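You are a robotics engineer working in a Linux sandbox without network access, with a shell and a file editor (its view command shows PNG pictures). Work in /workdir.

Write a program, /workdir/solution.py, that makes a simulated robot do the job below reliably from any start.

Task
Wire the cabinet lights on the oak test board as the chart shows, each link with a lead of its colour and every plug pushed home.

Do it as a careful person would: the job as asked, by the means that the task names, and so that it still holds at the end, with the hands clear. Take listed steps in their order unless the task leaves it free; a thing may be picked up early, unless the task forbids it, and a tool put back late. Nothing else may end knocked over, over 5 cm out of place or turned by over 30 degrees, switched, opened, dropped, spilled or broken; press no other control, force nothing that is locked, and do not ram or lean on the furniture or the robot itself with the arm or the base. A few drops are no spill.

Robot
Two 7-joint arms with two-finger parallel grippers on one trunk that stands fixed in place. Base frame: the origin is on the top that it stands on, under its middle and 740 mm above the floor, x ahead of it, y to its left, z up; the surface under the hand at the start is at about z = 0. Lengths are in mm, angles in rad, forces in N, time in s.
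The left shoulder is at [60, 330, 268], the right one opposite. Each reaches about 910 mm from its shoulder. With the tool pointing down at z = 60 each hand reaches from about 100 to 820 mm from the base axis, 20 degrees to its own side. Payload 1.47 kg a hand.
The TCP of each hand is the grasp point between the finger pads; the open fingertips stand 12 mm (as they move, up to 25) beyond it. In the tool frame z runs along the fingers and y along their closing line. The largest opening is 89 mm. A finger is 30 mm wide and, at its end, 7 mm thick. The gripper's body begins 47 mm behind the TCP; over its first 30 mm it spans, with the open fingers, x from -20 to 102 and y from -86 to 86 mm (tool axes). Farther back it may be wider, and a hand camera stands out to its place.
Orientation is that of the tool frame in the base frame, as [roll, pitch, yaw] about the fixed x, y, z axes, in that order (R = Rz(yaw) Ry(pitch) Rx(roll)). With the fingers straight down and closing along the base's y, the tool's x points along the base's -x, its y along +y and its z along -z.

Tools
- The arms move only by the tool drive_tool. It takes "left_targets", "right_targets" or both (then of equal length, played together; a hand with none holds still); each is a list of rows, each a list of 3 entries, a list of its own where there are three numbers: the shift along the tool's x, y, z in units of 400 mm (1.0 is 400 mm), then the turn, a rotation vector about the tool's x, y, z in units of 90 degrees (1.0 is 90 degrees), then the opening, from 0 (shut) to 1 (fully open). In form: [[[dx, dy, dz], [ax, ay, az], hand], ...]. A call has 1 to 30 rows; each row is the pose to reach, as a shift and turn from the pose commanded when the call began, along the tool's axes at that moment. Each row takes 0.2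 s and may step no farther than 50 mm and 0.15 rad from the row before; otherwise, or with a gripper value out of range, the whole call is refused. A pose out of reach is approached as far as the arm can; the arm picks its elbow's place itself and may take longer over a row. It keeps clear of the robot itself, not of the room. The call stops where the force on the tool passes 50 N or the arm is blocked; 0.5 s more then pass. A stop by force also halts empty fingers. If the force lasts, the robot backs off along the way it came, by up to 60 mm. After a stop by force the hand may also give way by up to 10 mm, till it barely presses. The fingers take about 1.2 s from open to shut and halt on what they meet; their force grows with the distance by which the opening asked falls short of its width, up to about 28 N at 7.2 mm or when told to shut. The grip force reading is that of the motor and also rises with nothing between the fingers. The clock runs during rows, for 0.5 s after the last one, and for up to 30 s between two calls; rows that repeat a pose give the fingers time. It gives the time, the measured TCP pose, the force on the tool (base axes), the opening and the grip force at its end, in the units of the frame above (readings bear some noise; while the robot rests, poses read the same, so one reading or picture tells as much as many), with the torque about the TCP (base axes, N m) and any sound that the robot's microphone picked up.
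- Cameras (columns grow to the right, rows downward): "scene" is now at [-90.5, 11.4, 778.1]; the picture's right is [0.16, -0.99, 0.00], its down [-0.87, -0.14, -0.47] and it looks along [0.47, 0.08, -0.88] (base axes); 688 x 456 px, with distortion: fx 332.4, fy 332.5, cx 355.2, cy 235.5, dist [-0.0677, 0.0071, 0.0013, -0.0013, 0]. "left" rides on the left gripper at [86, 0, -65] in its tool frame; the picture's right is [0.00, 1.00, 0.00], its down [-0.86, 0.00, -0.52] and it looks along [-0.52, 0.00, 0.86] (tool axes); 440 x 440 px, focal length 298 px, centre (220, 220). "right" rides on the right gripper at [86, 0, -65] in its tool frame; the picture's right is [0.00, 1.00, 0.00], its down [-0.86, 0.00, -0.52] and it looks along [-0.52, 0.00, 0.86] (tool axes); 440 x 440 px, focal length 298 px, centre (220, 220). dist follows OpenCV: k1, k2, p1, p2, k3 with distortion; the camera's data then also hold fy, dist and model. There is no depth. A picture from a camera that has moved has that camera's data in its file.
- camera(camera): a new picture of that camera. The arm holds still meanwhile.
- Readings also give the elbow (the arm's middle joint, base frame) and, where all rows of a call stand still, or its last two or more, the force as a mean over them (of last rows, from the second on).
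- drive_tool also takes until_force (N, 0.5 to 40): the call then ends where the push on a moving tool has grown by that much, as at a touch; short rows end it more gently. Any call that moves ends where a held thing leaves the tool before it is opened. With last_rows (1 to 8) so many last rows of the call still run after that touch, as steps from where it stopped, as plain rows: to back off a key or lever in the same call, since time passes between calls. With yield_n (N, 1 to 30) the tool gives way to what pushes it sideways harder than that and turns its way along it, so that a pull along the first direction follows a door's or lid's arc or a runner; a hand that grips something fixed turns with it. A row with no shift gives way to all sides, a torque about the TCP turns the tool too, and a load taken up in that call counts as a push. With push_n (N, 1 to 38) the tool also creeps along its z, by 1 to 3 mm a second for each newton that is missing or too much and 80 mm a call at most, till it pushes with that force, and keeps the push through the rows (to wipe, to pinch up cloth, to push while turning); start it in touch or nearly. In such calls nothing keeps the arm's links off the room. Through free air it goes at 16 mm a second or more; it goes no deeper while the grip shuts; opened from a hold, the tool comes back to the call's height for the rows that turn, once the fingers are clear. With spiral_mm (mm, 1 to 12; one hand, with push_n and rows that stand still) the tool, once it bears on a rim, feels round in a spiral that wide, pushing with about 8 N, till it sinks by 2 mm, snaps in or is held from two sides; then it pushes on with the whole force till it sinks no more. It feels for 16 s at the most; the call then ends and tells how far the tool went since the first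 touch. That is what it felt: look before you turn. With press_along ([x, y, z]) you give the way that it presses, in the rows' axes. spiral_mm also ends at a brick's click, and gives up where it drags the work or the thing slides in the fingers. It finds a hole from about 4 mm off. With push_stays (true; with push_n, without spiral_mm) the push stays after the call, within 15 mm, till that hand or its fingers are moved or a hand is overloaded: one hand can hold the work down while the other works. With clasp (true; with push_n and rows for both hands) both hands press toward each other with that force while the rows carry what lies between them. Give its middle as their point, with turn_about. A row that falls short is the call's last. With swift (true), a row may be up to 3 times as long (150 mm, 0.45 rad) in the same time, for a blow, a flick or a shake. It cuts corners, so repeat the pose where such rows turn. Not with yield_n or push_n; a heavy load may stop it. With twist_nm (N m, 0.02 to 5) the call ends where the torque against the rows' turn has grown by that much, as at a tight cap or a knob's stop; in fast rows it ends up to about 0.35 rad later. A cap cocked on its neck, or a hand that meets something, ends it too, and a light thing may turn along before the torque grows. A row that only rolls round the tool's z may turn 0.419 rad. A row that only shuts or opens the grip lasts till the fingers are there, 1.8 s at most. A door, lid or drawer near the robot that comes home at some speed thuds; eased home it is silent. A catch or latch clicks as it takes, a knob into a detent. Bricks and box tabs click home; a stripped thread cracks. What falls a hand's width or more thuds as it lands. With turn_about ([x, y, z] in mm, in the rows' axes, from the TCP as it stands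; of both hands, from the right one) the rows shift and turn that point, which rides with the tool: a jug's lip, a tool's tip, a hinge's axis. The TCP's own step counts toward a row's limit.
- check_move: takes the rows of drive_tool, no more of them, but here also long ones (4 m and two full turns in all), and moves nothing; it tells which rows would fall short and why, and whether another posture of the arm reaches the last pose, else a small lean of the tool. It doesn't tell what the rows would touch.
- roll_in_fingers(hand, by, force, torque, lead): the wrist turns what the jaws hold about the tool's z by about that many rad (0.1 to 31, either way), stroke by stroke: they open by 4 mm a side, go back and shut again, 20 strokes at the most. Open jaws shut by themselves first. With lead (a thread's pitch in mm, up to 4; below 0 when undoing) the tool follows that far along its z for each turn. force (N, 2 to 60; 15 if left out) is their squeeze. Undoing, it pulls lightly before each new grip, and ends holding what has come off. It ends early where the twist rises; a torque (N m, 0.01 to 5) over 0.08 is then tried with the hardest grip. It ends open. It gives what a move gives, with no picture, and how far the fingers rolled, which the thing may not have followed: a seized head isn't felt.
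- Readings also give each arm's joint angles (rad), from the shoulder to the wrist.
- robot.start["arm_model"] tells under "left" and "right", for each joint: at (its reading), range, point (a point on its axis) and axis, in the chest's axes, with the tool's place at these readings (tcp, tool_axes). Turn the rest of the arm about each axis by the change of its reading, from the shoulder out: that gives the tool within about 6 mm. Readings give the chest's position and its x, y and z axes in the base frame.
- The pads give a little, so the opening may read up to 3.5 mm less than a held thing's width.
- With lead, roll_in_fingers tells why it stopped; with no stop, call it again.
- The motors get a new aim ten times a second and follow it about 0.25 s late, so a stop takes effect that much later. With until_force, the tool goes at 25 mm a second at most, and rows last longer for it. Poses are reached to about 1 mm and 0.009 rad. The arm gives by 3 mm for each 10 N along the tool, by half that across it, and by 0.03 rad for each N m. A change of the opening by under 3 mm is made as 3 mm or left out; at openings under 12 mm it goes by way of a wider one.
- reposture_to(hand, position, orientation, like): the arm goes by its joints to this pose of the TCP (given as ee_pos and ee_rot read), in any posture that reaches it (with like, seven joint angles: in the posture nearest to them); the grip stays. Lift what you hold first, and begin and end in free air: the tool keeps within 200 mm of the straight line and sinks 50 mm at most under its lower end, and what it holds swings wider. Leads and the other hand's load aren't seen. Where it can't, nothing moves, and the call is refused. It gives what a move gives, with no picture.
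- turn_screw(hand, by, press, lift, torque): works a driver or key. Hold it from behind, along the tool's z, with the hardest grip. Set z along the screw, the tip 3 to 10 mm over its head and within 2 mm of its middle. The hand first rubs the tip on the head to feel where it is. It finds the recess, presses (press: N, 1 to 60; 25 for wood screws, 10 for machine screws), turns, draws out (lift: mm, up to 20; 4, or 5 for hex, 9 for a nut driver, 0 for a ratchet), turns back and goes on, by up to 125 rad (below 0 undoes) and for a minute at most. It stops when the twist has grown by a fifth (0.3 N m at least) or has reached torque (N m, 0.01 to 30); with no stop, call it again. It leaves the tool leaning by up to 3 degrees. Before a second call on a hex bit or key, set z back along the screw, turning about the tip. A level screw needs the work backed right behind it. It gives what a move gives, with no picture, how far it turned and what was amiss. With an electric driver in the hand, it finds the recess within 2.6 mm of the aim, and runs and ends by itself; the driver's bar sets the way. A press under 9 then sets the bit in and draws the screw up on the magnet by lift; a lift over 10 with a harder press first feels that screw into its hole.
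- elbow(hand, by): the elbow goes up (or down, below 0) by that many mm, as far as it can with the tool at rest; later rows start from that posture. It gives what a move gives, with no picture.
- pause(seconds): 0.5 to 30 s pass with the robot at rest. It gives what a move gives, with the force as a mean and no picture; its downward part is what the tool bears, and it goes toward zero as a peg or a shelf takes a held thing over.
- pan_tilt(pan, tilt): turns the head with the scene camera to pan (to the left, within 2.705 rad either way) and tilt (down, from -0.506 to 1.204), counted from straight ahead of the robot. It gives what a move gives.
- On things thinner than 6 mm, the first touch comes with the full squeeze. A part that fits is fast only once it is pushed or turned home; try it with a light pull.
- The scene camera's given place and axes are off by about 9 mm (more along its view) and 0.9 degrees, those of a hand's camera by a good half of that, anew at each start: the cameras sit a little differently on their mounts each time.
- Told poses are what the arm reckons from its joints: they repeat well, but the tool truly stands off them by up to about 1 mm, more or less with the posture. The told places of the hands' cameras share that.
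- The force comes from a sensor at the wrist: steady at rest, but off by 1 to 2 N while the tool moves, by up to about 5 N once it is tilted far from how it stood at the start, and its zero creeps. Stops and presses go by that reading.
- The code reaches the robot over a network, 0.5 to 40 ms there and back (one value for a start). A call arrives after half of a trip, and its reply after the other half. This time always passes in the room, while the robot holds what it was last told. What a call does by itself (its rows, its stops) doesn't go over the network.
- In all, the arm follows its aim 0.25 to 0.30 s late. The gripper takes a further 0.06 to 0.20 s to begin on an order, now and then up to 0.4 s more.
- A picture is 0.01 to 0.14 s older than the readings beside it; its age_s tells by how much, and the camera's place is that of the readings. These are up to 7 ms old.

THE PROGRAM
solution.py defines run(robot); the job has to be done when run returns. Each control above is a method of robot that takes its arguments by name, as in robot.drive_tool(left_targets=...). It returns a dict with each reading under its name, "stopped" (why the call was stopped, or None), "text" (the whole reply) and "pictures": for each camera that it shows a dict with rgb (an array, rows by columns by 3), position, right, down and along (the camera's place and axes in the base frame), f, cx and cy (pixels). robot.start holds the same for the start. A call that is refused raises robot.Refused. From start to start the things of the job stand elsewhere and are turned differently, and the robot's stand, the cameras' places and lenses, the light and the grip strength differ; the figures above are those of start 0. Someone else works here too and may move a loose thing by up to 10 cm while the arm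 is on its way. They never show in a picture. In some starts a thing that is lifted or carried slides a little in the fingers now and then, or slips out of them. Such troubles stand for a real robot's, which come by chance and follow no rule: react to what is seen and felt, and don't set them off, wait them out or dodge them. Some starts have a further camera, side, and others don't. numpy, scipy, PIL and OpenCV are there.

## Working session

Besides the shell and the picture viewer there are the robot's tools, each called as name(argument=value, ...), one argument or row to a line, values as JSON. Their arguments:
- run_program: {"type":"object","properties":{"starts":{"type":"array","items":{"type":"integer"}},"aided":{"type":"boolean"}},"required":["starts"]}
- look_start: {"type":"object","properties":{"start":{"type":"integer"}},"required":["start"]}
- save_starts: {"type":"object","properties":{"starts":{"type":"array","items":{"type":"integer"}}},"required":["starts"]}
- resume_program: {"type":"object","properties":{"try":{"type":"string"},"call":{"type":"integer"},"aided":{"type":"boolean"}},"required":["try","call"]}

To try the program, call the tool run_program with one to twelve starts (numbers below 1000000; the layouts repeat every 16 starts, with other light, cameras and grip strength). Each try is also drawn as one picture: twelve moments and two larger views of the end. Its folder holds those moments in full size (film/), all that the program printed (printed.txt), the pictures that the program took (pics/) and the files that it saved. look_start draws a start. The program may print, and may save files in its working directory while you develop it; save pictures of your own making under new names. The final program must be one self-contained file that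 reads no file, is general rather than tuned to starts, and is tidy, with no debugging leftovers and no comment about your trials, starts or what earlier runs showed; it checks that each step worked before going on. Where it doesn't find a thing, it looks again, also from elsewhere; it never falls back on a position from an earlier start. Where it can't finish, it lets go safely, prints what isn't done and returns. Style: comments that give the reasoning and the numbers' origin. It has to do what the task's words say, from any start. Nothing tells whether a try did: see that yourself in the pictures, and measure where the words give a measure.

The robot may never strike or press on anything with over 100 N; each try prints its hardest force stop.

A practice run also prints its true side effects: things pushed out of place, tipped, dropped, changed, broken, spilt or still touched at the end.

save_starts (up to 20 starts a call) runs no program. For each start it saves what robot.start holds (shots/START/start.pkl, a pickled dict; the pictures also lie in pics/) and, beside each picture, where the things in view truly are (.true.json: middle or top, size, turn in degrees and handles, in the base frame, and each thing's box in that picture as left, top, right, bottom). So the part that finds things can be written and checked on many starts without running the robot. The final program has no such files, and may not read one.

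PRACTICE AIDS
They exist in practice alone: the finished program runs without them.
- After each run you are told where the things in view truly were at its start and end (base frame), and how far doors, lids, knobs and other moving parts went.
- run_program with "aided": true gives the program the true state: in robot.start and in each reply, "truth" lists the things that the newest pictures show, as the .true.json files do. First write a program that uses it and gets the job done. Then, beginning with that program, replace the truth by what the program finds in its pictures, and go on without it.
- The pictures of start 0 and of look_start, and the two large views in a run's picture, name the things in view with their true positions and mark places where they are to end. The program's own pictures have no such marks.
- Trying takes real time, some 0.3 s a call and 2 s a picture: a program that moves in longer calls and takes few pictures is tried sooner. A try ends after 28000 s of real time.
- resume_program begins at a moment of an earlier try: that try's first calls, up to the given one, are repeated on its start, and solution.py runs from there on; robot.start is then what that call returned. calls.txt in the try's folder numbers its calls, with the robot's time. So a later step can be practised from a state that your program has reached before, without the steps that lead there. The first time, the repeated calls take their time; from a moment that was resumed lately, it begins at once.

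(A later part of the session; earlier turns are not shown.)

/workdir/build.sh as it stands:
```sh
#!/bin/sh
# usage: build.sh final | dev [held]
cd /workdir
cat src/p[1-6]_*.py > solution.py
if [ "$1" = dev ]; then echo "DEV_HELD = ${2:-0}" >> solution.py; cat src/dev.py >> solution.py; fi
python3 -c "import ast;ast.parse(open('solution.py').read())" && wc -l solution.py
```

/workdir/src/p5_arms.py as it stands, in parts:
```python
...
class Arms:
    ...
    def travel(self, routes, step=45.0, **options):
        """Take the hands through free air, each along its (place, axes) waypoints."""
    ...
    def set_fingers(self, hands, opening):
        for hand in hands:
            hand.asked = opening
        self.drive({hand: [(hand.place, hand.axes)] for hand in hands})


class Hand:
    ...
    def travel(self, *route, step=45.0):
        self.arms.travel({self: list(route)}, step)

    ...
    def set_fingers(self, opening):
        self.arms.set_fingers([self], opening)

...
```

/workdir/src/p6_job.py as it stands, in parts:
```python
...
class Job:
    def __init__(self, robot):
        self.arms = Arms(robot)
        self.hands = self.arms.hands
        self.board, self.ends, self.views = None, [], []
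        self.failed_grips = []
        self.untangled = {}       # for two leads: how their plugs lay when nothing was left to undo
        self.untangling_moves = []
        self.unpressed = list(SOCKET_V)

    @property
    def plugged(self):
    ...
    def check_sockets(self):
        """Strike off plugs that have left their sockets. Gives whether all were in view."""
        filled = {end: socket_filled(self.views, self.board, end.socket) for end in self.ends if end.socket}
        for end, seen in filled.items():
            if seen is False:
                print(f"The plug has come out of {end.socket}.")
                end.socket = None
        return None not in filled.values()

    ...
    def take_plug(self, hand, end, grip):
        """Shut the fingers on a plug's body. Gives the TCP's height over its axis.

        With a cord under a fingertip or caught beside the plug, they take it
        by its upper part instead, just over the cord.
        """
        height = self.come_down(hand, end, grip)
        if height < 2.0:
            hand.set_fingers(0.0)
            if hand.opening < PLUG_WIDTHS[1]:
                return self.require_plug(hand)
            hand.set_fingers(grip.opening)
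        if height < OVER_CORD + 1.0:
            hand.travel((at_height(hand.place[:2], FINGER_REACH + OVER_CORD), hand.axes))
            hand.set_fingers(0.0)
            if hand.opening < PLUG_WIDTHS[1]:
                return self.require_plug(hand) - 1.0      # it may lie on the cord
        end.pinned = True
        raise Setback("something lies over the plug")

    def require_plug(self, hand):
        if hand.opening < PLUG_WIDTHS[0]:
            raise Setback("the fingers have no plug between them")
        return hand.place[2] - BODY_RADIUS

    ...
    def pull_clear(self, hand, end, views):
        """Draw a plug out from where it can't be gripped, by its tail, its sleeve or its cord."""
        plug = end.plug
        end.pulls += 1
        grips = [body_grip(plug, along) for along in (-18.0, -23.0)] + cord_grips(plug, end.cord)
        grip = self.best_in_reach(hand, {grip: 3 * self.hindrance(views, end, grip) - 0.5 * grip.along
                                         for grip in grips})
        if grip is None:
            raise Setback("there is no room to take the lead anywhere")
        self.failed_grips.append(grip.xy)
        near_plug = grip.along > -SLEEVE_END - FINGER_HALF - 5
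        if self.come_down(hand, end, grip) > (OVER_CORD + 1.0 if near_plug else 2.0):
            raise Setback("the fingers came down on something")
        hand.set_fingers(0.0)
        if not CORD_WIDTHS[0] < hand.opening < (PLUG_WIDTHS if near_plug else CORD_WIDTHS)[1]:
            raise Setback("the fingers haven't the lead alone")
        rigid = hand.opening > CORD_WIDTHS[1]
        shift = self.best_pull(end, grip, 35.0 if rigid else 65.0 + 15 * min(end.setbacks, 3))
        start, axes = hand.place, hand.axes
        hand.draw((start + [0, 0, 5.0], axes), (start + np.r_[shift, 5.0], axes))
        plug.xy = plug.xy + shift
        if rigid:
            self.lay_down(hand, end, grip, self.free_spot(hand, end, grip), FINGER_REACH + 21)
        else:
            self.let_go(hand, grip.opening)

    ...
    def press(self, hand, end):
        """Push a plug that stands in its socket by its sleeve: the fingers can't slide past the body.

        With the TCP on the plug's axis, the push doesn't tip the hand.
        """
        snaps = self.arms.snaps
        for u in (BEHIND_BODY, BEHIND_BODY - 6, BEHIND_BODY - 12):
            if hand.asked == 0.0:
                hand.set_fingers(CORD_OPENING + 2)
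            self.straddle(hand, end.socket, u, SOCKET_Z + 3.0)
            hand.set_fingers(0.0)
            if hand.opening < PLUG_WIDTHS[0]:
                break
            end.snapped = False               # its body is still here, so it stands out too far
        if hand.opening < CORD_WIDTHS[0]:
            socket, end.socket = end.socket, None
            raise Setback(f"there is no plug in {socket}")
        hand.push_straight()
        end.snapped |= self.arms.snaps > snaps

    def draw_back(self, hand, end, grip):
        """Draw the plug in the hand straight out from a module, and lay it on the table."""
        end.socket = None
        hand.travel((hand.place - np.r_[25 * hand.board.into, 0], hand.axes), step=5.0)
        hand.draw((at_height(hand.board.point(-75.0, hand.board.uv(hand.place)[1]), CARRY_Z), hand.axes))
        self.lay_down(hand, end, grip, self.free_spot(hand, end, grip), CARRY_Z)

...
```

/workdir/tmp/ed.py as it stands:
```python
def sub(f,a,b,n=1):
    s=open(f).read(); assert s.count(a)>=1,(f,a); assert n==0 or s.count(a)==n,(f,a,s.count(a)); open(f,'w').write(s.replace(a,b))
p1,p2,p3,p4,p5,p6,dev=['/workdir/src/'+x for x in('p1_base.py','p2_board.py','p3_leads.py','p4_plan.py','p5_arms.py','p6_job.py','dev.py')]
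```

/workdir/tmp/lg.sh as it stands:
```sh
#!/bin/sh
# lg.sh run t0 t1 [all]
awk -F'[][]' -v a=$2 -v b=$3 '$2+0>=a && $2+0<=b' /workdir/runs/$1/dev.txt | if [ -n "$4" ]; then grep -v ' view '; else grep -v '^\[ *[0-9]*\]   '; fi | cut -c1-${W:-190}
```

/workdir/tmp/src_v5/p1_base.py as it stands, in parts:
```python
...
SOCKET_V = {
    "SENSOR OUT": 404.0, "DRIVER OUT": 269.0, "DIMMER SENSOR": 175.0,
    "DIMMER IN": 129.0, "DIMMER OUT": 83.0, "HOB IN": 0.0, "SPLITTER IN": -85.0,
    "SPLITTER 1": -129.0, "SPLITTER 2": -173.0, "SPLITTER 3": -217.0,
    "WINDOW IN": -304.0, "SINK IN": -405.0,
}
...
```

```bash
cd /workdir && cat > tmp/e.py <<'E'
exec(open('/workdir/tmp/ed.py').read())
sub(p6,'''            end.snapped = False               # its body is still here, so it stands out too far
''','''            # Its body is here, so it stands out; unless the board's place is off, so once is enough.
            if end.socket not in self.doubted:
                self.doubted.add(end.socket)
                end.snapped = False
''')
sub(p6,'''        self.unpressed = list(SOCKET_V)

    @property''','''        self.unpressed, self.doubted = list(SOCKET_V), set()

    @property''')
sub(p6,'''        end.pulls += 1
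''','''        end.pulls, end.pinned = end.pulls + 1, False
''')
sub(p6,'''        hand.set_fingers(0.0)
        self.require_plug(hand)
        self.draw_back(hand, end, grip)
''','''        hand.set_fingers(0.0)
        end.socket = None
        self.require_plug(hand)
        self.draw_back(hand, end, grip)
''')
sub(p6,'''        end.socket = None
        hand.travel((hand.place - np.r_[25''','''        hand.travel((hand.place - np.r_[25''')
E
python3 tmp/e.py && ./build.sh dev
```

```text
1858 solution.py
```

run_program(
  starts=[101,102,106,107,108,109,110,111,119,122,123,127],
)

```text
start 101: the program ran to its end; ended at 812 s after 482 calls; force stops 0; side effects: none; picture: runs/026_start101/film.png
truly, at the start (base frame, mm): yellow lead middle [343.0, 307.0, 3.0]; yellow plug middle [440.0, 384.0, 7.0], turned -64.0 degrees; yellow plug middle [464.0, 329.0, 7.0], turned -66.0 degrees; red lead middle [261.0, 263.0, 4.0]; red plug middle [373.0, 215.0, 7.0], turned -121.0 degrees; red plug middle [341.0, 175.0, 7.0], turned -125.0 degrees; red lead middle [336.0, 74.0, 3.0]; red plug middle [441.0, 135.0, 7.0], turned -74.0 degrees; red plug middle [458.0, 78.0, 7.0], turned -74.0 degrees; black lead middle [266.0, -68.0, 3.0]; black plug middle [374.0, -8.0, 7.0], turned -75.0 degrees; black plug middle [389.0, -66.0, 7.0], turned -75.0 degrees; black lead middle [289.0, -160.0, 4.0]; black plug middle [411.0, -130.0, 7.0], turned -89.0 degrees; black plug middle [407.0, -190.0, 6.0], turned -90.0 degrees; black lead middle [250.0, -233.0, 4.0]
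truly, at the end (base frame, mm): yellow lead middle [373.0, 326.0, 19.0]; yellow plug middle [478.0, 440.0, 36.0], turned -89.0 degrees; yellow plug middle [478.0, 211.0, 36.0], turned -89.0 degrees; red lead middle [363.0, 236.0, 15.0]; red plug middle [476.0, 305.0, 35.0], turned -90.0 degrees; red plug middle [476.0, 165.0, 35.0], turned -89.0 degrees; red lead middle [364.0, 36.0, 19.0]; red plug middle [476.0, 119.0, 35.0], turned -90.0 degrees; red plug middle [476.0, -49.0, 35.0], turned -89.0 degrees; black lead middle [362.0, -27.0, 16.0]; black plug middle [478.0, 35.0, 36.0], turned -90.0 degrees; black plug middle [478.0, -93.0, 36.0], turned -90.0 degrees; black lead middle [360.0, -227.0, 16.0]; black plug middle [478.0, -181.0, 36.0], turned -91.0 degrees; black plug middle [478.0, -268.0, 36.0], turned -90.0 degrees; black lead middle [373.0, -254.0, 21.0]
All links are plugged as the chart shows.
plugged 12 surveys 20 t 812 real 1453

start 102: the program ran to its end; ended at 638 s after 328 calls; force stops 0; side effects: none; picture: runs/026_start102/film.png
truly, at the start (base frame, mm): yellow lead middle [206.0, 241.0, 3.0]; yellow plug middle [317.0, 296.0, 7.0], turned -78.0 degrees; yellow plug middle [330.0, 237.0, 7.0], turned -78.0 degrees; red lead middle [314.0, 168.0, 3.0]; red plug middle [428.0, 210.0, 7.0], turned -84.0 degrees; red plug middle [434.0, 151.0, 7.0], turned -84.0 degrees; red lead middle [326.0, 6.0, 3.0]; red plug middle [443.0, 41.0, 7.0], turned -87.0 degrees; red plug middle [445.0, -19.0, 7.0], turned -87.0 degrees; black lead middle [333.0, -74.0, 3.0]; black plug middle [456.0, -56.0, 7.0], turned -96.0 degrees; black plug middle [449.0, -116.0, 7.0], turned -96.0 degrees; black lead middle [281.0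, -170.0, 3.0]; black plug middle [405.0, -170.0, 7.0], turned -105.0 degrees; black plug middle [390.0, -228.0, 7.0], turned -105.0 degrees; black lead middle [280.0, -286.0, 3.0]
truly, at the end (base frame, mm): yellow lead middle [373.0, 273.0, 18.0]; yellow plug middle [478.0, 390.0, 36.0], turned -90.0 degrees; yellow plug middle [478.0, 161.0, 36.0], turned -90.0 degrees; red lead middle [363.0, 184.0, 16.0]; red plug middle [476.0, 255.0, 35.0], turned -91.0 degrees; red plug middle [476.0, 115.0, 35.0], turned -90.0 degrees; red lead middle [365.0, -16.0, 18.0]; red plug middle [476.0, 69.0, 35.0], turned -90.0 degrees; red plug middle [476.0, -99.0, 35.0], turned -90.0 degrees; black lead middle [362.0, -78.0, 17.0]; black plug middle [478.0, -15.0, 36.0], turned -90.0 degrees; black plug middle [478.0, -143.0, 36.0], turned -90.0 degrees; black lead middle [360.0, -277.0, 16.0]; black plug middle [478.0, -231.0, 36.0], turned -91.0 degrees; black plug middle [478.0, -318.0, 36.0], turned -90.0 degrees; black lead middle [373.0, -305.0, 21.0]
All links are plugged as the chart shows.
plugged 12 surveys 16 t 638 real 1213

start 106: the program ran to its end; ended at 207 s after 184 calls; force stops 0; side effects: none; picture: runs/026_start106/film.png
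truly, at the start (base frame, mm): yellow lead middle [332.0, 289.0, 3.0]; yellow plug middle [445.0, 240.0, 7.0], turned -128.0 degrees; yellow plug middle [408.0, 192.0, 7.0], turned -128.0 degrees; red lead middle [315.0, 81.0, 3.0]; red plug middle [427.0, 128.0, 7.0], turned -82.0 degrees; red plug middle [436.0, 69.0, 7.0], turned -82.0 degrees; red lead middle [345.0, -81.0, 3.0]; red plug middle [439.0, -4.0, 7.0], turned -65.0 degrees; red plug middle [465.0, -58.0, 7.0], turned -65.0 degrees; black lead middle [309.0, -180.0, 3.0]; black plug middle [417.0, -121.0, 7.0], turned -75.0 degrees; black plug middle [432.0, -179.0, 7.0], turned -75.0 degrees; black lead middle [334.0, -311.0, 4.0]; black plug middle [428.0, -232.0, 6.0], turned -64.0 degrees; black plug middle [455.0, -285.0, 6.0], turned -61.0 degrees; black lead middle [311.0, -331.0, 6.0]
truly, at the end (base frame, mm): yellow lead middle [332.0, 289.0, 3.0]; yellow plug middle [445.0, 240.0, 7.0], turned -128.0 degrees; yellow plug middle [408.0, 192.0, 7.0], turned -128.0 degrees; red lead middle [315.0, 81.0, 3.0]; red plug middle [427.0, 128.0, 7.0], turned -82.0 degrees; red plug middle [436.0, 69.0, 7.0], turned -82.0 degrees; red lead middle [344.0, -76.0, 3.0]; red plug middle [439.0, -4.0, 7.0], turned -65.0 degrees; red plug middle [465.0, -57.0, 7.0], turned -67.0 degrees; black lead middle [270.0, -115.0, 4.0]; black plug middle [411.0, -111.0, 7.0], turned -97.0 degrees; black plug middle [352.0, -193.0, 6.0], turned -97.0 degrees; black lead middle [333.0, -306.0, 4.0]; black plug middle [417.0, -207.0, 6.0], turned -54.0 degrees; black plug middle [456.0, -285.0, 6.0], turned -61.0 degrees; black lead middle [307.0, -284.0, 4.0]
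ng) or next_move(self.board, self.ends, wiring, hindered)
                ~~~~~~~~~~~~~~~~~~~~^^^^^^^^
  File "solution.py", line 1551, in untangling_move
    move = len(views) > 1 and unweave(a, b, crossings(cord_profile(views, a), cord_profile(views, b)), wiring)
                                            ~~~~~~~~~^^^^^^^^^^^^^^^^^^^^^^^^^^^^^^^^^^^^^^^^^^^^^^^^
  File "solution.py", line 1801, in g
    r = f(*a, **k)
  File "solution.py", line 652, in crossings
    j = max(j[0] - 1, 0), min(j[-1] + 1, len(b) - 1)
            ~^^^
IndexError: index 0 is out of bounds for axis 0 with size 0

plugged 0 surveys 6 t 207 real 367

start 107: the program ran to its end; ended at 705 s after 399 calls; force stops 0; side effects: none; picture: runs/026_start107/film.png
truly, at the start (base frame, mm): yellow lead middle [274.0, 333.0, 3.0]; yellow plug middle [396.0, 315.0, 7.0], turned -113.0 degrees; yellow plug middle [373.0, 259.0, 7.0], turned -113.0 degrees; red lead middle [293.0, 209.0, 3.0]; red plug middle [413.0, 188.0, 7.0], turned -114.0 degrees; red plug middle [388.0, 133.0, 7.0], turned -114.0 degrees; red lead middle [275.0, -18.0, 3.0]; red plug middle [388.0, 27.0, 7.0], turned -83.0 degrees; red plug middle [395.0, -33.0, 7.0], turned -83.0 degrees; black lead middle [279.0, -106.0, 4.0]; black plug middle [402.0, -119.0, 7.0], turned -116.0 degrees; black plug middle [376.0, -173.0, 7.0], turned -116.0 degrees; black lead middle [173.0, -167.0, 3.0]; black plug middle [290.0, -128.0, 7.0], turned -86.0 degrees; black plug middle [294.0, -188.0, 7.0], turned -86.0 degrees; black lead middle [283.0, -391.0, 3.0]
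truly, at the end (base frame, mm): yellow lead middle [323.0, 226.0, 18.0]; yellow plug middle [428.0, 340.0, 36.0], turned -90.0 degrees; yellow plug middle [428.0, 111.0, 36.0], turned -90.0 degrees; red lead middle [313.0, 137.0, 16.0]; red plug middle [426.0, 205.0, 35.0], turned -90.0 degrees; red plug middle [426.0, 65.0, 36.0], turned -90.0 degrees; red lead middle [315.0, -65.0, 17.0]; red plug middle [426.0, 19.0, 36.0], turned -90.0 degrees; red plug middle [425.0, -149.0, 35.0], turned -89.0 degrees; black lead middle [327.0, -170.0, 18.0]; black plug middle [428.0, -65.0, 36.0], turned -90.0 degrees; black plug middle [428.0, -193.0, 36.0], turned -90.0 degrees; black lead middle [315.0, -299.0, 18.0]; black plug middle [428.0, -281.0, 36.0], turned -91.0 degrees; black plug middle [428.0, -368.0, 36.0], turned -90.0 degrees; black lead middle [324.0, -354.0, 17.0]
All links are plugged as the chart shows.
plugged 12 surveys 17 t 705 real 1379

start 108: the program ran to its end; ended at 991 s after 582 calls; force stops 0; side effects: none; picture: runs/026_start108/film.png
truly, at the start (base frame, mm): yellow lead middle [211.0, 229.0, 3.0]; yellow plug middle [331.0, 256.0, 7.0], turned -91.0 degrees; yellow plug middle [329.0, 196.0, 7.0], turned -91.0 degrees; red lead middle [283.0, 101.0, 4.0]; red plug middle [390.0, 157.0, 6.0], turned -77.0 degrees; red plug middle [405.0, 99.0, 6.0], turned -76.0 degrees; red lead middle [228.0, 63.0, 3.0]; red plug middle [345.0, 34.0, 7.0], turned -118.0 degrees; red plug middle [319.0, -19.0, 7.0], turned -118.0 degrees; black lead middle [267.0, -105.0, 3.0]; black plug middle [393.0, -106.0, 7.0], turned -100.0 degrees; black plug middle [377.0, -138.0, 7.0], turned -92.0 degrees; black lead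 middle [282.0, -186.0, 4.0]; black plug middle [400.0, -223.0, 6.0], turned -121.0 degrees; black plug middle [368.0, -274.0, 6.0], turned -122.0 degrees; black lead middle [308.0, -452.0, 3.0]
truly, at the end (base frame, mm): yellow lead middle [365.0, 191.0, 16.0]; yellow plug middle [428.0, 340.0, 36.0], turned -90.0 degrees; yellow plug middle [428.0, 111.0, 36.0], turned -88.0 degrees; red lead middle [314.0, 141.0, 14.0]; red plug middle [426.0, 205.0, 35.0], turned -90.0 degrees; red plug middle [426.0, 65.0, 36.0], turned -90.0 degrees; red lead middle [315.0, -66.0, 18.0]; red plug middle [426.0, 19.0, 36.0], turned -90.0 degrees; red plug middle [426.0, -149.0, 36.0], turned -90.0 degrees; black lead middle [312.0, -127.0, 17.0]; black plug middle [428.0, -65.0, 36.0], turned -90.0 degrees; black plug middle [428.0, -193.0, 36.0], turned -89.0 degrees; black lead middle [310.0, -326.0, 16.0]; black plug middle [428.0, -281.0, 36.0], turned -90.0 degrees; black plug middle [428.0, -368.0, 36.0], turned -90.0 degrees; black lead middle [324.0, -355.0, 21.0]
Setback: DIMMER IN: something lies over the plug.
Setback: DIMMER IN: the lead couldn't be taken there.
Setback: DIMMER IN: the plug didn't snap in.
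The plug has come out of DIMMER IN.
All links are plugged as the chart shows.
plugged 12 surveys 27 t 991 real 1913

start 109: the program ran to its end; ended at 679 s after 356 calls; force stops 0; side effects: none; picture: runs/026_start109/film.png
truly, at the start (base frame, mm): yellow lead middle [323.0, 404.0, 3.0]; yellow plug middle [432.0, 462.0, 7.0], turned -76.0 degrees; yellow plug middle [446.0, 404.0, 7.0], turned -76.0 degrees; red lead middle [276.0, 212.0, 4.0]; red plug middle [376.0, 274.0, 7.0], turned -74.0 degrees; red plug middle [398.0, 226.0, 7.0], turned -73.0 degrees; red lead middle [339.0, 193.0, 3.0]; red plug middle [458.0, 180.0, 7.0], turned -107.0 degrees; red plug middle [440.0, 125.0, 7.0], turned -111.0 degrees; black lead middle [243.0, 50.0, 3.0]; black plug middle [364.0, 70.0, 7.0], turned -95.0 degrees; black plug middle [359.0, 11.0, 7.0], turned -95.0 degrees; black lead middle [315.0, -118.0, 3.0]; black plug middle [419.0, -51.0, 7.0], turned -71.0 degrees; black plug middle [438.0, -108.0, 7.0], turned -71.0 degrees; black lead middle [283.0, -222.0, 3.0]
truly, at the end (base frame, mm): yellow lead middle [373.0, 376.0, 19.0]; yellow plug middle [478.0, 490.0, 36.0], turned -90.0 degrees; yellow plug middle [478.0, 261.0, 36.0], turned -90.0 degrees; red lead middle [363.0, 286.0, 16.0]; red plug middle [476.0, 355.0, 35.0], turned -90.0 degrees; red plug middle [476.0, 215.0, 35.0], turned -90.0 degrees; red lead middle [365.0, 85.0, 18.0]; red plug middle [476.0, 169.0, 36.0], turned -90.0 degrees; red plug middle [476.0, 1.0, 36.0], turned -90.0 degrees; black lead middle [362.0, 25.0, 17.0]; black plug middle [478.0, 85.0, 36.0], turned -90.0 degrees; black plug middle [478.0, -43.0, 36.0], turned -90.0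 degrees; black lead middle [360.0, -177.0, 16.0]; black plug middle [478.0, -131.0, 36.0], turned -90.0 degrees; black plug middle [478.0, -218.0, 36.0], turned -90.0 degrees; black lead middle [373.0, -204.0, 21.0]
Setback: DIMMER IN: the plug didn't snap in.
The plug in DIMMER IN is not home.
All links are plugged as the chart shows.
plugged 12 surveys 17 t 679 real 1252

start 110: the program ran to its end; ended at 802 s after 435 calls; force stops 0; side effects: none; picture: runs/026_start110/film.png
truly, at the start (base frame, mm): yellow lead middle [212.0, 180.0, 3.0]; yellow plug middle [325.0, 230.0, 7.0], turned -80.0 degrees; yellow plug middle [335.0, 170.0, 7.0], turned -80.0 degrees; red lead middle [216.0, 101.0, 3.0]; red plug middle [336.0, 114.0, 7.0], turned -96.0 degrees; red plug middle [329.0, 56.0, 7.0], turned -104.0 degrees; red lead middle [297.0, 12.0, 3.0]; red plug middle [418.0, 0.0, 7.0], turned -110.0 degrees; red plug middle [397.0, -56.0, 7.0], turned -110.0 degrees; black lead middle [308.0, -193.0, 3.0]; black plug middle [413.0, -127.0, 7.0], turned -72.0 degrees; black plug middle [431.0, -184.0, 7.0], turned -72.0 degrees; black lead middle [228.0, -254.0, 4.0]; black plug middle [334.0, -191.0, 6.0], turned -72.0 degrees; black plug middle [351.0, -249.0, 7.0], turned -74.0 degrees; black lead middle [296.0, -356.0, 3.0]
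truly, at the end (base frame, mm): yellow lead middle [373.0, 225.0, 18.0]; yellow plug middle [478.0, 340.0, 36.0], turned -90.0 degrees; yellow plug middle [478.0, 111.0, 36.0], turned -89.0 degrees; red lead middle [362.0, 135.0, 17.0]; red plug middle [476.0, 205.0, 35.0], turned -90.0 degrees; red plug middle [476.0, 65.0, 36.0], turned -90.0 degrees; red lead middle [364.0, -65.0, 18.0]; red plug middle [476.0, 19.0, 36.0], turned -90.0 degrees; red plug middle [476.0, -149.0, 35.0], turned -90.0 degrees; black lead middle [362.0, -128.0, 17.0]; black plug middle [478.0, -65.0, 36.0], turned -90.0 degrees; black plug middle [478.0, -193.0, 36.0], turned -90.0 degrees; black lead middle [360.0, -328.0, 16.0]; black plug middle [478.0, -281.0, 36.0], turned -90.0 degrees; black plug middle [478.0, -368.0, 36.0], turned -91.0 degrees; black lead middle [373.0, -354.0, 21.0]
Setback: DIMMER OUT: the plug didn't snap in.
The plug in DIMMER OUT is not home.
All links are plugged as the chart shows.
plugged 12 surveys 20 t 802 real 1490

start 111: the program ran to its end; ended at 876 s after 517 calls; force stops 0; side effects: none; picture: runs/026_start111/film.png
truly, at the start (base frame, mm): yellow lead middle [278.0, 374.0, 3.0]; yellow plug middle [400.0, 356.0, 7.0], turned -112.0 degrees; yellow plug middle [377.0, 300.0, 7.0], turned -112.0 degrees; red lead middle [216.0, 172.0, 4.0]; red plug middle [327.0, 221.0, 7.0], turned -79.0 degrees; red plug middle [338.0, 164.0, 7.0], turned -83.0 degrees; red lead middle [322.0, 146.0, 3.0]; red plug middle [442.0, 160.0, 7.0], turned -98.0 degrees; red plug middle [434.0, 101.0, 7.0], turned -98.0 degrees; black lead middle [305.0, -90.0, 4.0]; black plug middle [399.0, -1.0, 6.0], turned -55.0 degrees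; black plug middle [417.0, -60.0, 6.0], turned -59.0 degrees; black lead middle [278.0, -96.0, 5.0]; black plug middle [404.0, -106.0, 7.0], turned -107.0 degrees; black plug middle [377.0, -165.0, 6.0], turned -117.0 degrees; black lead middle [328.0, -370.0, 3.0]
truly, at the end (base frame, mm): yellow lead middle [374.0, 325.0, 17.0]; yellow plug middle [478.0, 440.0, 36.0], turned -90.0 degrees; yellow plug middle [478.0, 211.0, 36.0], turned -90.0 degrees; red lead middle [362.0, 235.0, 17.0]; red plug middle [476.0, 305.0, 35.0], turned -90.0 degrees; red plug middle [476.0, 165.0, 35.0], turned -89.0 degrees; red lead middle [365.0, 33.0, 18.0]; red plug middle [476.0, 119.0, 36.0], turned -90.0 degrees; red plug middle [476.0, -49.0, 36.0], turned -90.0 degrees; black lead middle [362.0, -28.0, 17.0]; black plug middle [478.0, 35.0, 36.0], turned -90.0 degrees; black plug middle [478.0, -93.0, 36.0], turned -89.0 degrees; black lead middle [360.0, -227.0, 16.0]; black plug middle [478.0, -181.0, 36.0], turned -90.0 degrees; black plug middle [478.0, -268.0, 36.0], turned -90.0 degrees; black lead middle [373.0, -254.0, 21.0]
All links are plugged as the chart shows.
plugged 12 surveys 22 t 876 real 1519

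start 119: the program ran to its end; ended at 924 s after 560 calls; force stops 0; side effects: none; picture: runs/026_start119/film.png
truly, at the start (base frame, mm): yellow lead middle [287.0, 390.0, 3.0]; yellow plug middle [393.0, 454.0, 7.0], turned -73.0 degrees; yellow plug middle [411.0, 396.0, 7.0], turned -73.0 degrees; red lead middle [311.0, 263.0, 3.0]; red plug middle [432.0, 265.0, 7.0], turned -103.0 degrees; red plug middle [419.0, 207.0, 7.0], turned -103.0 degrees; red lead middle [271.0, 141.0, 3.0]; red plug middle [391.0, 158.0, 7.0], turned -96.0 degrees; red plug middle [385.0, 99.0, 7.0], turned -96.0 degrees; black lead middle [275.0, -19.0, 4.0]; black plug middle [378.0, 49.0, 7.0], turned -70.0 degrees; black plug middle [396.0, -5.0, 7.0], turned -70.0 degrees; black lead middle [315.0, -64.0, 4.0]; black plug middle [438.0, -59.0, 6.0], turned -100.0 degrees; black plug middle [425.0, -117.0, 6.0], turned -102.0 degrees; black lead middle [280.0, -235.0, 3.0]
truly, at the end (base frame, mm): yellow lead middle [373.0, 375.0, 18.0]; yellow plug middle [478.0, 490.0, 36.0], turned -90.0 degrees; yellow plug middle [478.0, 261.0, 36.0], turned -89.0 degrees; red lead middle [363.0, 284.0, 16.0]; red plug middle [476.0, 355.0, 35.0], turned -91.0 degrees; red plug middle [476.0, 215.0, 35.0], turned -90.0 degrees; red lead middle [365.0, 85.0, 18.0]; red plug middle [475.0, 169.0, 35.0], turned -90.0 degrees; red plug middle [476.0, 1.0, 36.0], turned -90.0 degrees; black lead middle [362.0, 24.0, 17.0]; black plug middle [478.0, 85.0, 36.0], turned -90.0 degrees; black plug middle [478.0, -43.0, 36.0], turned -89.0 degrees; black lead middle [361.0, -176.0, 16.0]; black plug middle [478.0, -131.0, 36.0], turned -90.0 degrees; black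 plug middle [478.0, -218.0, 36.0], turned -89.0 degrees; black lead middle [374.0, -204.0, 21.0]
Setback: a hand didn't arrive (out of reach).
Setback: a hand didn't arrive (out of reach).
Setback: WINDOW IN: the fingers haven't the lead alone.
All links are plugged as the chart shows.
plugged 12 surveys 21 t 924 real 1633

start 122: the program ran to its end; ended at 1079 s after 673 calls; force stops 0; side effects: none; picture: runs/026_start122/film.png
truly, at the start (base frame, mm): yellow lead middle [332.0, 289.0, 3.0]; yellow plug middle [445.0, 240.0, 7.0], turned -128.0 degrees; yellow plug middle [409.0, 192.0, 7.0], turned -128.0 degrees; red lead middle [315.0, 81.0, 3.0]; red plug middle [427.0, 128.0, 7.0], turned -82.0 degrees; red plug middle [436.0, 69.0, 7.0], turned -82.0 degrees; red lead middle [345.0, -81.0, 3.0]; red plug middle [439.0, -4.0, 7.0], turned -65.0 degrees; red plug middle [465.0, -58.0, 7.0], turned -65.0 degrees; black lead middle [309.0, -181.0, 3.0]; black plug middle [417.0, -121.0, 7.0], turned -75.0 degrees; black plug middle [432.0, -179.0, 7.0], turned -75.0 degrees; black lead middle [334.0, -311.0, 4.0]; black plug middle [428.0, -232.0, 6.0], turned -64.0 degrees; black plug middle [455.0, -285.0, 6.0], turned -61.0 degrees; black lead middle [311.0, -332.0, 6.0]
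truly, at the end (base frame, mm): yellow lead middle [373.0, 225.0, 18.0]; yellow plug middle [478.0, 340.0, 36.0], turned -89.0 degrees; yellow plug middle [478.0, 111.0, 36.0], turned -89.0 degrees; red lead middle [363.0, 134.0, 16.0]; red plug middle [476.0, 205.0, 35.0], turned -90.0 degrees; red plug middle [476.0, 65.0, 35.0], turned -89.0 degrees; red lead middle [364.0, -67.0, 18.0]; red plug middle [475.0, 18.0, 35.0], turned -89.0 degrees; red plug middle [476.0, -149.0, 36.0], turned -90.0 degrees; black lead middle [362.0, -125.0, 17.0]; black plug middle [478.0, -65.0, 36.0], turned -91.0 degrees; black plug middle [478.0, -193.0, 36.0], turned -90.0 degrees; black lead middle [360.0, -320.0, 19.0]; black plug middle [478.0, -281.0, 36.0], turned -90.0 degrees; black plug middle [478.0, -368.0, 36.0], turned -90.0 degrees; black lead middle [374.0, -353.0, 19.0]
Setback: SPLITTER 1: the pin didn't find its hole.
All links are plugged as the chart shows.
plugged 12 surveys 26 t 1079 real 2008

start 123: the program ran to its end; ended at 781 s after 434 calls; force stops 0; side effects: none; picture: runs/026_start123/film.png
truly, at the start (base frame, mm): yellow lead middle [274.0, 333.0, 3.0]; yellow plug middle [396.0, 315.0, 7.0], turned -113.0 degrees; yellow plug middle [373.0, 259.0, 7.0], turned -113.0 degrees; red lead middle [293.0, 209.0, 3.0]; red plug middle [413.0, 188.0, 7.0], turned -114.0 degrees; red plug middle [388.0, 133.0, 7.0], turned -114.0 degrees; red lead middle [275.0, -18.0, 3.0]; red plug middle [388.0, 27.0, 7.0], turned -83.0 degrees; red plug middle [395.0, -33.0, 7.0], turned -83.0 degrees; black lead middle [279.0, -106.0, 4.0]; black plug middle [402.0, -119.0, 7.0], turned -116.0 degrees; black plug middle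 [376.0, -173.0, 7.0], turned -116.0 degrees; black lead middle [173.0, -167.0, 3.0]; black plug middle [290.0, -128.0, 7.0], turned -86.0 degrees; black plug middle [294.0, -188.0, 7.0], turned -86.0 degrees; black lead middle [283.0, -391.0, 3.0]
truly, at the end (base frame, mm): yellow lead middle [323.0, 225.0, 18.0]; yellow plug middle [428.0, 340.0, 36.0], turned -90.0 degrees; yellow plug middle [428.0, 111.0, 36.0], turned -90.0 degrees; red lead middle [313.0, 136.0, 16.0]; red plug middle [426.0, 205.0, 35.0], turned -91.0 degrees; red plug middle [426.0, 65.0, 36.0], turned -90.0 degrees; red lead middle [315.0, -66.0, 18.0]; red plug middle [426.0, 19.0, 36.0], turned -90.0 degrees; red plug middle [426.0, -149.0, 35.0], turned -89.0 degrees; black lead middle [328.0, -171.0, 18.0]; black plug middle [428.0, -65.0, 36.0], turned -90.0 degrees; black plug middle [428.0, -193.0, 36.0], turned -90.0 degrees; black lead middle [315.0, -301.0, 18.0]; black plug middle [428.0, -281.0, 36.0], turned -91.0 degrees; black plug middle [428.0, -368.0, 36.0], turned -91.0 degrees; black lead middle [324.0, -355.0, 18.0]
Setback: DIMMER IN: the plug didn't snap in.
The plug in DIMMER IN is not home.
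All links are plugged as the chart shows.
plugged 12 surveys 19 t 781 real 1427

start 127: the program ran to its end; ended at 885 s after 532 calls; force stops 0; side effects: none; picture: runs/026_start127/film.png
truly, at the start (base frame, mm): yellow lead middle [278.0, 374.0, 3.0]; yellow plug middle [400.0, 356.0, 7.0], turned -112.0 degrees; yellow plug middle [377.0, 300.0, 7.0], turned -112.0 degrees; red lead middle [216.0, 172.0, 4.0]; red plug middle [327.0, 221.0, 7.0], turned -79.0 degrees; red plug middle [338.0, 164.0, 7.0], turned -83.0 degrees; red lead middle [322.0, 146.0, 3.0]; red plug middle [442.0, 160.0, 7.0], turned -98.0 degrees; red plug middle [434.0, 101.0, 7.0], turned -98.0 degrees; black lead middle [305.0, -90.0, 4.0]; black plug middle [399.0, -1.0, 6.0], turned -55.0 degrees; black plug middle [417.0, -60.0, 6.0], turned -59.0 degrees; black lead middle [278.0, -96.0, 5.0]; black plug middle [404.0, -106.0, 7.0], turned -107.0 degrees; black plug middle [377.0, -165.0, 6.0], turned -117.0 degrees; black lead middle [328.0, -370.0, 3.0]
truly, at the end (base frame, mm): yellow lead middle [373.0, 325.0, 17.0]; yellow plug middle [478.0, 440.0, 36.0], turned -90.0 degrees; yellow plug middle [478.0, 211.0, 36.0], turned -89.0 degrees; red lead middle [362.0, 235.0, 17.0]; red plug middle [476.0, 305.0, 36.0], turned -91.0 degrees; red plug middle [476.0, 165.0, 36.0], turned -90.0 degrees; red lead middle [365.0, 34.0, 17.0]; red plug middle [476.0, 119.0, 35.0], turned -91.0 degrees; red plug middle [476.0, -49.0, 35.0], turned -90.0 degrees; black lead middle [362.0, -26.0, 17.0]; black plug middle [478.0, 35.0, 36.0], turned -90.0 degrees; black plug middle [478.0, -93.0, 36.0], turned -90.0 degrees; black lead middle [360.0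, -227.0, 16.0]; black plug middle [478.0, -181.0, 36.0], turned -90.0 degrees; black plug middle [478.0, -268.0, 36.0], turned -90.0 degrees; black lead middle [373.0, -254.0, 21.0]
All links are plugged as the chart shows.
plugged 12 surveys 22 t 884 real 1595
```

```bash
cd /workdir; for s in 109 110 123; do echo == $s; grep -v ' view ' runs/026_start$s/dev.txt | grep -m1 -B14 "didn't snap" | cut -c1-230; done; echo == 119; grep -v ' view ' runs/026_start119/dev.txt | grep -B7 'out of reach' | cut -c1-250; echo == 122;  grep -v ' view ' runs/026_start122/dev.txt | grep -B18 'find its hole' | cut -c1-250
```

```text
== 109
[  108] DOWN left [377.7, 227.0] 28.6 along -8.0 open 23 height 0.1
[  108]   #78 1  l [377.9, 227.0, 25.2] F[-0.4, -0.1, 0.0] op12.7 el [314]  
[  110] TOOK over 18.7 opening 12.7
[  110]   #79 10 {'until_force': 7.0} l [448.1, 214.8, 54.6] F[-0.4, -0.1, -0.1] op12.7 el [311]  
[  116]   #80 17 {'until_force': 3.0} l [457.3, 214.7, 55.4] F[-0.8, 0.1, 1.0] op12.7 el [312] stopped in row 10 (left hand): touch 
[  119]   #81 10 {'push_n': 25.0, 'press_along': [1, 0, 0], 'spiral_mm': 5.0} l [465.1, 215.3, 58.1] F[-1.4, 0.1, -0.2] op12.7 el [311] stopped in row 10 (left hand): it sank and bears again, or is held from two sides ['the left t
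[  124]   #82 1  l [465.2, 215.3, 58.1] F[-0.2, 0.1, -0.5] op17.6 el [311]  
[  125]   #83 6 {'until_force': 4.0} l [440.3, 214.7, 39.2] F[0.2, 0.0, 0.1] op17.6 el [310]  
[  127]   #84 1  l [440.0, 214.8, 38.9] F[-0.1, 0.0, -0.2] op7.5 el [310]  
[  128]   #85 15 {'push_n': 18.0, 'press_along': [1, 0, 0], 'yield_n': 1.0} l [440.3, 214.9, 36.1] F[-18.2, -0.6, 0.7] op7.5 el [309]  
[  132] PRESSED DIMMER IN left u -48.1 opening 7.5 
[  132]   #86 1  l [440.2, 214.9, 36.5] F[-0.3, 0.3, -0.1] op22.8 el [309]  
[  134]   #87 4 {'until_force': 5.0} l [449.2, 215.2, 120.2] F[-0.2, 0.2, -0.5] op22.8 el [316]  
[  137]   #88 1 {'until_force': 5.0} l [440.3, 215.1, 115.3] F[0.1, 0.2, -0.2] op22.8 el [316]  
[  138] PRINT Setback: DIMMER IN: the plug didn't snap in.
== 110
[  280]   #188 1  l [409.7, 7.5, 25.0] F[0.1, 0.0, -0.3] op12.9 el [260]  
[  281] TOOK over 18.5 opening 12.9
[  281]   #189 9 {'until_force': 7.0} l [448.3, 18.4, 54.4] F[-0.1, -0.3, -0.9] op12.9 el [265]  
[  286]   #190 18 {'until_force': 3.0} l [456.1, 19.5, 54.9] F[-0.6, 0.7, 0.1] op12.9 el [265] stopped in row 9 (left hand): touch 
[  289]   #191 10 {'push_n': 25.0, 'press_along': [1, 0, 0], 'spiral_mm': 5.0} l [462.9, 19.6, 56.3] F[-5.7, 1.4, -8.8] op12.0 el [268]  ['the left tool went since the first touch: [4.4, -0.1, 1.4]']
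[  306]   #192 1  l [463.0, 19.6, 56.3] F[-0.1, -0.1, -0.5] op17.7 el [268]  
[  307]   #193 5 {'until_force': 4.0} l [447.0, 17.5, 45.2] F[0.1, -0.1, -0.5] op17.7 el [262]  
[  309]   #194 2 {'until_force': 4.0} l [440.5, 18.0, 38.5] F[0.1, -0.1, -0.6] op17.7 el [260]  
[  310]   #195 1  l [440.4, 18.0, 38.3] F[0.2, -0.1, -0.3] op7.2 el [260]  
[  311]   #196 15 {'push_n': 18.0, 'press_along': [1, 0, 0], 'yield_n': 1.0} l [440.9, 17.5, 36.3] F[-18.5, -0.4, -0.4] op7.2 el [260]  
[  315] PRESSED DIMMER OUT left u -48.3 opening 7.2 
[  315]   #197 1  l [440.8, 17.6, 36.4] F[-0.2, 0.3, -0.3] op22.8 el [260]  
[  317]   #198 4 {'until_force': 5.0} l [452.0, 19.2, 119.5] F[0.1, 0.1, -0.6] op22.8 el [277]  
[  320]   #199 1 {'until_force': 5.0} l [440.4, 17.9, 114.3] F[-0.2, 0.3, -0.9] op22.8 el [274]  
[  321] PRINT Setback: DIMMER OUT: the plug didn't snap in.
== 123
[  235]   #183 1  l [378.8, 135.4, 25.0] F[0.0, -0.1, 0.4] op12.7 el [296]  
[  237] TOOK over 18.5 opening 12.7
[  237]   #184 10 {'until_force': 7.0} l [396.7, 65.2, 54.1] F[-0.1, -0.1, 0.1] op12.7 el [282]  
[  244]   #185 17 {'until_force': 3.0} l [406.6, 65.5, 54.6] F[-0.2, 0.3, 0.3] op12.7 el [281] stopped in row 11 (left hand): touch 
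[  247]   #186 10 {'push_n': 25.0, 'press_along': [1, 0, 0], 'spiral_mm': 5.0} l [413.1, 65.0, 54.3] F[-5.4, -0.2, -9.4] op12.0 el [283]  ['the left tool went since the first touch: [4.4, -0.5, -0.4]']
[  264]   #187 1  l [413.0, 65.0, 54.2] F[0.1, -0.1, 0.2] op18.1 el [283]  
[  265]   #188 5 {'until_force': 4.0} l [395.9, 62.5, 45.9] F[0.0, -0.1, 0.3] op18.1 el [280]  
[  267]   #189 2 {'until_force': 4.0} l [388.8, 65.6, 39.0] F[0.2, -0.1, 0.3] op18.1 el [278]  
[  268]   #190 1  l [389.0, 65.8, 39.0] F[0.4, 0.2, 0.2] op6.9 el [278]  
[  269]   #191 15 {'push_n': 18.0, 'press_along': [1, 0, 0], 'yield_n': 1.0} l [389.3, 65.8, 35.6] F[-17.9, 0.1, 0.3] op6.9 el [278]  
[  273] PRESSED DIMMER IN left u -47.5 opening 6.9 
[  273]   #192 1  l [389.3, 65.9, 35.6] F[0.0, 0.0, 0.3] op22.8 el [278]  
[  274]   #193 4 {'until_force': 5.0} l [400.6, 67.0, 119.5] F[0.2, -0.3, -0.1] op22.8 el [295]  
[  278]   #194 1 {'until_force': 5.0} l [389.2, 66.5, 114.8] F[0.2, 0.0, 0.1] op22.8 el [296]  
[  279] PRINT Setback: DIMMER IN: the plug didn't snap in.
== 119
[    6] CAL left 0.93 [0.435, 3.245, 2.78, 0.017, -0.001, 0.006, -0.037]
[    6] CAL right 0.9 [-3.907, -4.294, 4.589, 0.003, 0.001, -0.006, -0.166]
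[    6]   #11 4  l [383.4, 229.6, 319.5] F[0.0, -0.3, 0.0] op88.8 r [383.5, -230.1, 319.9] F[-0.6, 0.6, 0.2] op88.8 el [477, -357]  
[    8]   #14 7  l [446.5, 103.5, 95.4] F[-0.3, 0.1, 0.2] op88.8 r [445.2, -266.8, 95.0] F[0.7, -0.5, -0.2] op88.8 el [329, -346]  
[   11]   #17 5  l [443.8, 257.6, 95.1] F[-0.2, 0.3, 0.0] op88.8 r [445.5, -90.1, 94.0] F[0.6, -0.6, -0.4] op88.8 el [288, -291]  
[   13]   #20 5  l [444.4, 317.1, 93.7] F[-0.4, 0.1, -0.1] op88.8 r [445.1, -0.7, 95.8] F[0.9, -0.5, -0.5] op88.8 el [320, -255]  
[   14]   #21 3  l [444.3, 324.6, 93.4] F[-0.4, 0.2, 0.1] op88.8 r [444.2, 42.6, 94.1] F[0.5, -0.3, -0.6] op88.8 el [324, -235]  
[   15] PRINT Setback: a hand didn't arrive (out of reach).
--
[   38] CAL left 0.94 [0.406, 3.273, 3.38, 0.014, -0.001, 0.006, 0.042]
[   38] CAL right 0.9 [-4.034, -4.199, 4.247, 0.006, 0.0, -0.006, -0.216]
[   38]   #39 4  l [382.7, 229.8, 320.1] F[0.0, -0.1, -0.1] op88.8 r [383.4, -229.6, 319.8] F[-0.5, 0.4, 0.2] op88.8 el [285, -353]  
[   40]   #42 7  l [443.0, 102.8, 95.2] F[-0.3, 0.2, 0.1] op88.8 r [441.4, -265.0, 94.3] F[0.5, -0.6, -0.4] op88.8 el [321, -343]  
[   43]   #45 5  l [443.7, 259.9, 95.0] F[-0.2, 0.1, 0.2] op88.8 r [443.5, -88.0, 95.2] F[0.5, -0.8, -0.4] op88.8 el [289, -293]  
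[   45]   #48 5  l [445.7, 331.4, 93.4] F[-0.2, 0.2, 0.3] op88.8 r [444.5, -1.4, 95.2] F[0.5, -0.5, -0.5] op88.8 el [325, -258]  
[   47]   #49 2  l [445.7, 331.4, 93.5] F[-0.2, 0.2, 0.2] op88.8 r [443.7, 22.5, 96.0] F[0.5, -0.7, -0.5] op88.8 el [325, -248]  
[   48] PRINT Setback: a hand didn't arrive (out of reach).
== 122
[  751] CLOSE [337.5, -121.1] 33.7 1.00 hindrance 248.0
[  751]   #525 7  r [330.9, -125.7, 46.3] F[-0.4, 0.1, 0.7] op22.8 el [-303]  
[  753]   shift [1.1, -1.7]
[  753]   #527 13 {'until_force': 3.0} r [332.4, -126.8, 25.7] F[-0.3, 0.7, 1.0] op22.8 el [-295] stopped in row 11 (right hand): touch 
[  756] DOWN right [332.0, -127.2] 33.7 along -8.0 open 23 height 0.7
[  756]   #528 1  r [332.4, -126.8, 25.9] F[-0.4, 0.5, 1.2] op12.0 el [-295]  
[  757] TOOK over 19.4 opening 12.0
[  757]   #529 12 {'until_force': 7.0} r [443.1, -193.5, 55.8] F[-0.3, 0.3, 0.6] op12.0 el [-305]  
[  766]   #530 21 {'until_force': 3.0} r [449.0, -192.9, 55.4] F[-1.4, 0.6, 0.4] op12.0 el [-304] stopped in row 9 (right hand): touch 
[  768]   #531 10 {'push_n': 25.0, 'press_along': [1, 0, 0], 'spiral_mm': 5.0} r [449.6, -195.7, 59.9] F[-9.2, 2.9, 1.6] op12.0 el [-305]  ['the right tool went since the first touch: [0.2, -2.9, 5.1]']
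[  786]   #532 6  r [429.1, -196.8, 61.6] F[-0.4, 0.4, 0.5] op12.0 el [-308]  
[  787]   #533 1  r [424.9, -196.3, 60.0] F[-0.4, 0.5, 0.7] op12.0 el [-308]  
[  788]   #534 2 {'until_force': 7.0} r [411.6, -196.1, 79.3] F[-0.3, 0.7, 1.0] op12.0 el [-313]  
[  790]   #535 5 {'until_force': 7.0} r [410.7, -196.1, 37.3] F[-0.2, 0.4, 0.3] op12.0 el [-305]  
[  792]   #536 6 {'until_force': 3.0} r [409.7, -195.7, 25.7] F[0.0, 0.4, 1.2] op12.0 el [-303] stopped in row 6 (right hand): touch 
[  795]   #537 1  r [409.7, -195.8, 25.8] F[-0.3, 0.1, 1.1] op22.4 el [-303]  
[  796]   #538 5 {'until_force': 5.0} r [409.6, -196.0, 115.3] F[-0.4, 0.4, 0.5] op22.8 el [-321]  
[  800] LAID [417.8, -196.1]
[  800] PRINT Setback: SPLITTER 1: the pin didn't find its hole.
```

```bash
cd /workdir && W=150 tmp/lg.sh 026_start108 0 1100 | grep  'MOVE\|PRINT\|PULL\|UNW\|SURV' | cut -c1-100 | head -90; python3 tmp/rv.py 026_start108 '[0,1,2,3,4,5,6,7,8,9,10,11,12,13,14,15,16,17,18,19,20,21,22,26]' '(380,-100)' nodraw
```

```text
[   24] SURVEY 0 y0(329,194,0|1.11) y1(330,254,0|1.04) r2(407,97,14|1.16) r3(393,155,13|1.09) r4(348
[   34] UNWEAVE ('r4', ['r2'])
[   34] MOVE r3 -> PARK call 41
[   56] SURVEY 1 y0(329,194,0|1.07) y1(330,254,0|1.05) r2(407,97,14|1.15) r3(387,174,21|1.08) r4(348
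[   66] UNWEAVE ('r4', ['r2'])
[   66] MOVE r4 -> PARK call 67
[   92] SURVEY 2 y0(329,194,0|1.08) y1(330,254,0|1.08) r2(407,97,14|1.18) r3(388,174,20|1.06) r4(369
[  101] UNWEAVE ('r2', ['r4'])
[  101] MOVE r3 -> PARK call 93
[  123] SURVEY 3 y0(327,194,0|1.08) y1(330,254,0|1.04) r2(407,97,14|1.17) r3(376,201,28|1.01) r4(370
[  132] UNWEAVE ('r2', ['r4'])
[  132] MOVE r2 -> PARK call 119
[  156] SURVEY 4 y0(328,195,0|1.12) y1(330,254,0|1.08) r2(380,170,36|1.04) r3(376,201,28|1.04) r4(37
[  166] UNWEAVE None
[  172] UNWEAVE None
[  179] UNWEAVE None
[  179] MOVE b10 -> HOB IN call 169
[  206] SURVEY 5 y0(328,194,1|1.08) y1(330,254,0|1.08) r2(380,170,36|1.00) r3(376,201,27|1.05) r4(37
[  206] MOVE y1 -> SENSOR OUT call 184
[  238] SURVEY 6 y0(328,196,-19|1.10) r2(380,170,37|1.01) r3(377,197,30|1.00) r4(370,116,0|1.10) r5(
[  238] MOVE r4 -> DIMMER OUT call 199
[  272] SURVEY 7 y0(328,196,-19|1.08) r2(381,172,41|1.09) r3(378,195,26|1.04) r5(349,-65,-28|0.88) b
[  272] MOVE y0 -> DIMMER SENSOR call 216
[  304] SURVEY 8 r2(381,173,41|1.10) r3(378,195,26|0.98) r5(349,-65,-28|0.89) b6(384,-356,38|1.26) b
[  304] MOVE b11 -> PARK call 231
[  327] SURVEY 9 r2(380,173,42|1.09) r3(378,195,26|0.99) r5(349,-65,-28|1.08) b6(384,-356,38|1.24) b
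[  327] MOVE r2 -> DIMMER IN call 245
[  336] PRINT Setback: DIMMER IN: something lies over the plug.
[  348] SURVEY 10 r2(380,173,42|1.11) r3(378,195,26|0.97) r5(349,-65,-28|1.07) b6(384,-356,38|1.25) 
[  348] MOVE b7 -> SINK IN call 257
[  380] SURVEY 11 r2(381,173,41|1.13) r3(378,195,26|0.98) r5(349,-65,-28|1.06) b6(381,-353,30|1.25) 
[  380] MOVE b6 -> PARK call 273
[  404] SURVEY 12 r2(381,173,42|1.14) r3(378,195,26|0.98) r5(349,-65,-28|1.08) b6(390,-424,0|1.31) b
[  404] MOVE b8 -> WINDOW IN call 287
[  436] SURVEY 13 r2(381,173,42|1.12) r3(378,195,26|0.98) r5(348,-65,-27|1.06) b6(390,-424,0|1.32) b
[  436] MOVE b9 -> SPLITTER 3 call 302
[  467] SURVEY 14 r2(380,173,41|1.11) r3(378,195,26|0.97) r5(348,-65,-28|1.10) b6(390,-424,0|1.30) b
[  467] MOVE b11 -> SPLITTER 1 call 317
[  498] SURVEY 15 r2(380,173,41|1.13) r3(378,195,26|0.97) r5(349,-65,-29|1.15) b6(390,-424,0|1.31)
[  498] MOVE b6 -> SPLITTER 2 call 332
[  532] SURVEY 16 r2(380,173,41|1.12) r3(378,195,26|0.96) r5(349,-65,-29|1.14)
[  532] MOVE r5 -> SPLITTER IN call 347
[  536] PULL CLEAR
[  543] PULL [-1.4, 65.0]
[  557] SURVEY 17 r2(393,181,25|1.12) r3(380,196,16|0.93) r5(307,-48,-55|1.11)
[  557] MOVE r5 -> SPLITTER IN call 362
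[  592] SURVEY 18 r2(393,180,25|1.12) r3(380,196,16|0.95)
[  592] MOVE r2 -> DIMMER IN call 377
[  596] PULL CLEAR
[  602] PULL [14.5, -27.4]
[  611] PRINT Setback: DIMMER IN: the lead couldn't be taken there.
[  624] SURVEY 19 r2(386,130,18|1.11) r3(375,194,15|0.99)
[  624] MOVE r3 -> DRIVER OUT call 394
[  654] SURVEY 20 r2(400,122,3|1.15)
[  654] MOVE r2 -> DIMMER IN call 409
[  657] PULL CLEAR
[  664] PULL [-8.8, 46.2]
[  673] SURVEY 21 r2(379,120,-24|1.13)
[  673] MOVE r2 -> DIMMER IN call 422
[  677] PULL CLEAR
[  683] PULL [-21.0, 28.0]
[  708] SURVEY 22 r2(349,124,-42|1.08)
[  708] MOVE r2 -> DIMMER IN call 442
[  751] PRINT Setback: DIMMER IN: the plug didn't snap in.
[  753] PRINT The plug has come out of DIMMER IN.
[  755] SURVEY 23 r2(411,61,3|1.02)
[  755] MOVE r2 -> DIMMER IN call 467
[  759] PULL CLEAR
[  765] PULL [-109.6, 9.3]
[  778] SURVEY 24 r2(298,52,-18|1.01)
[  778] MOVE r2 -> DIMMER IN call 480
[  807] SURVEY 25 
[  991] SURVEY 26 
[  991] PRINT All links are plugged as the chart shows.
```

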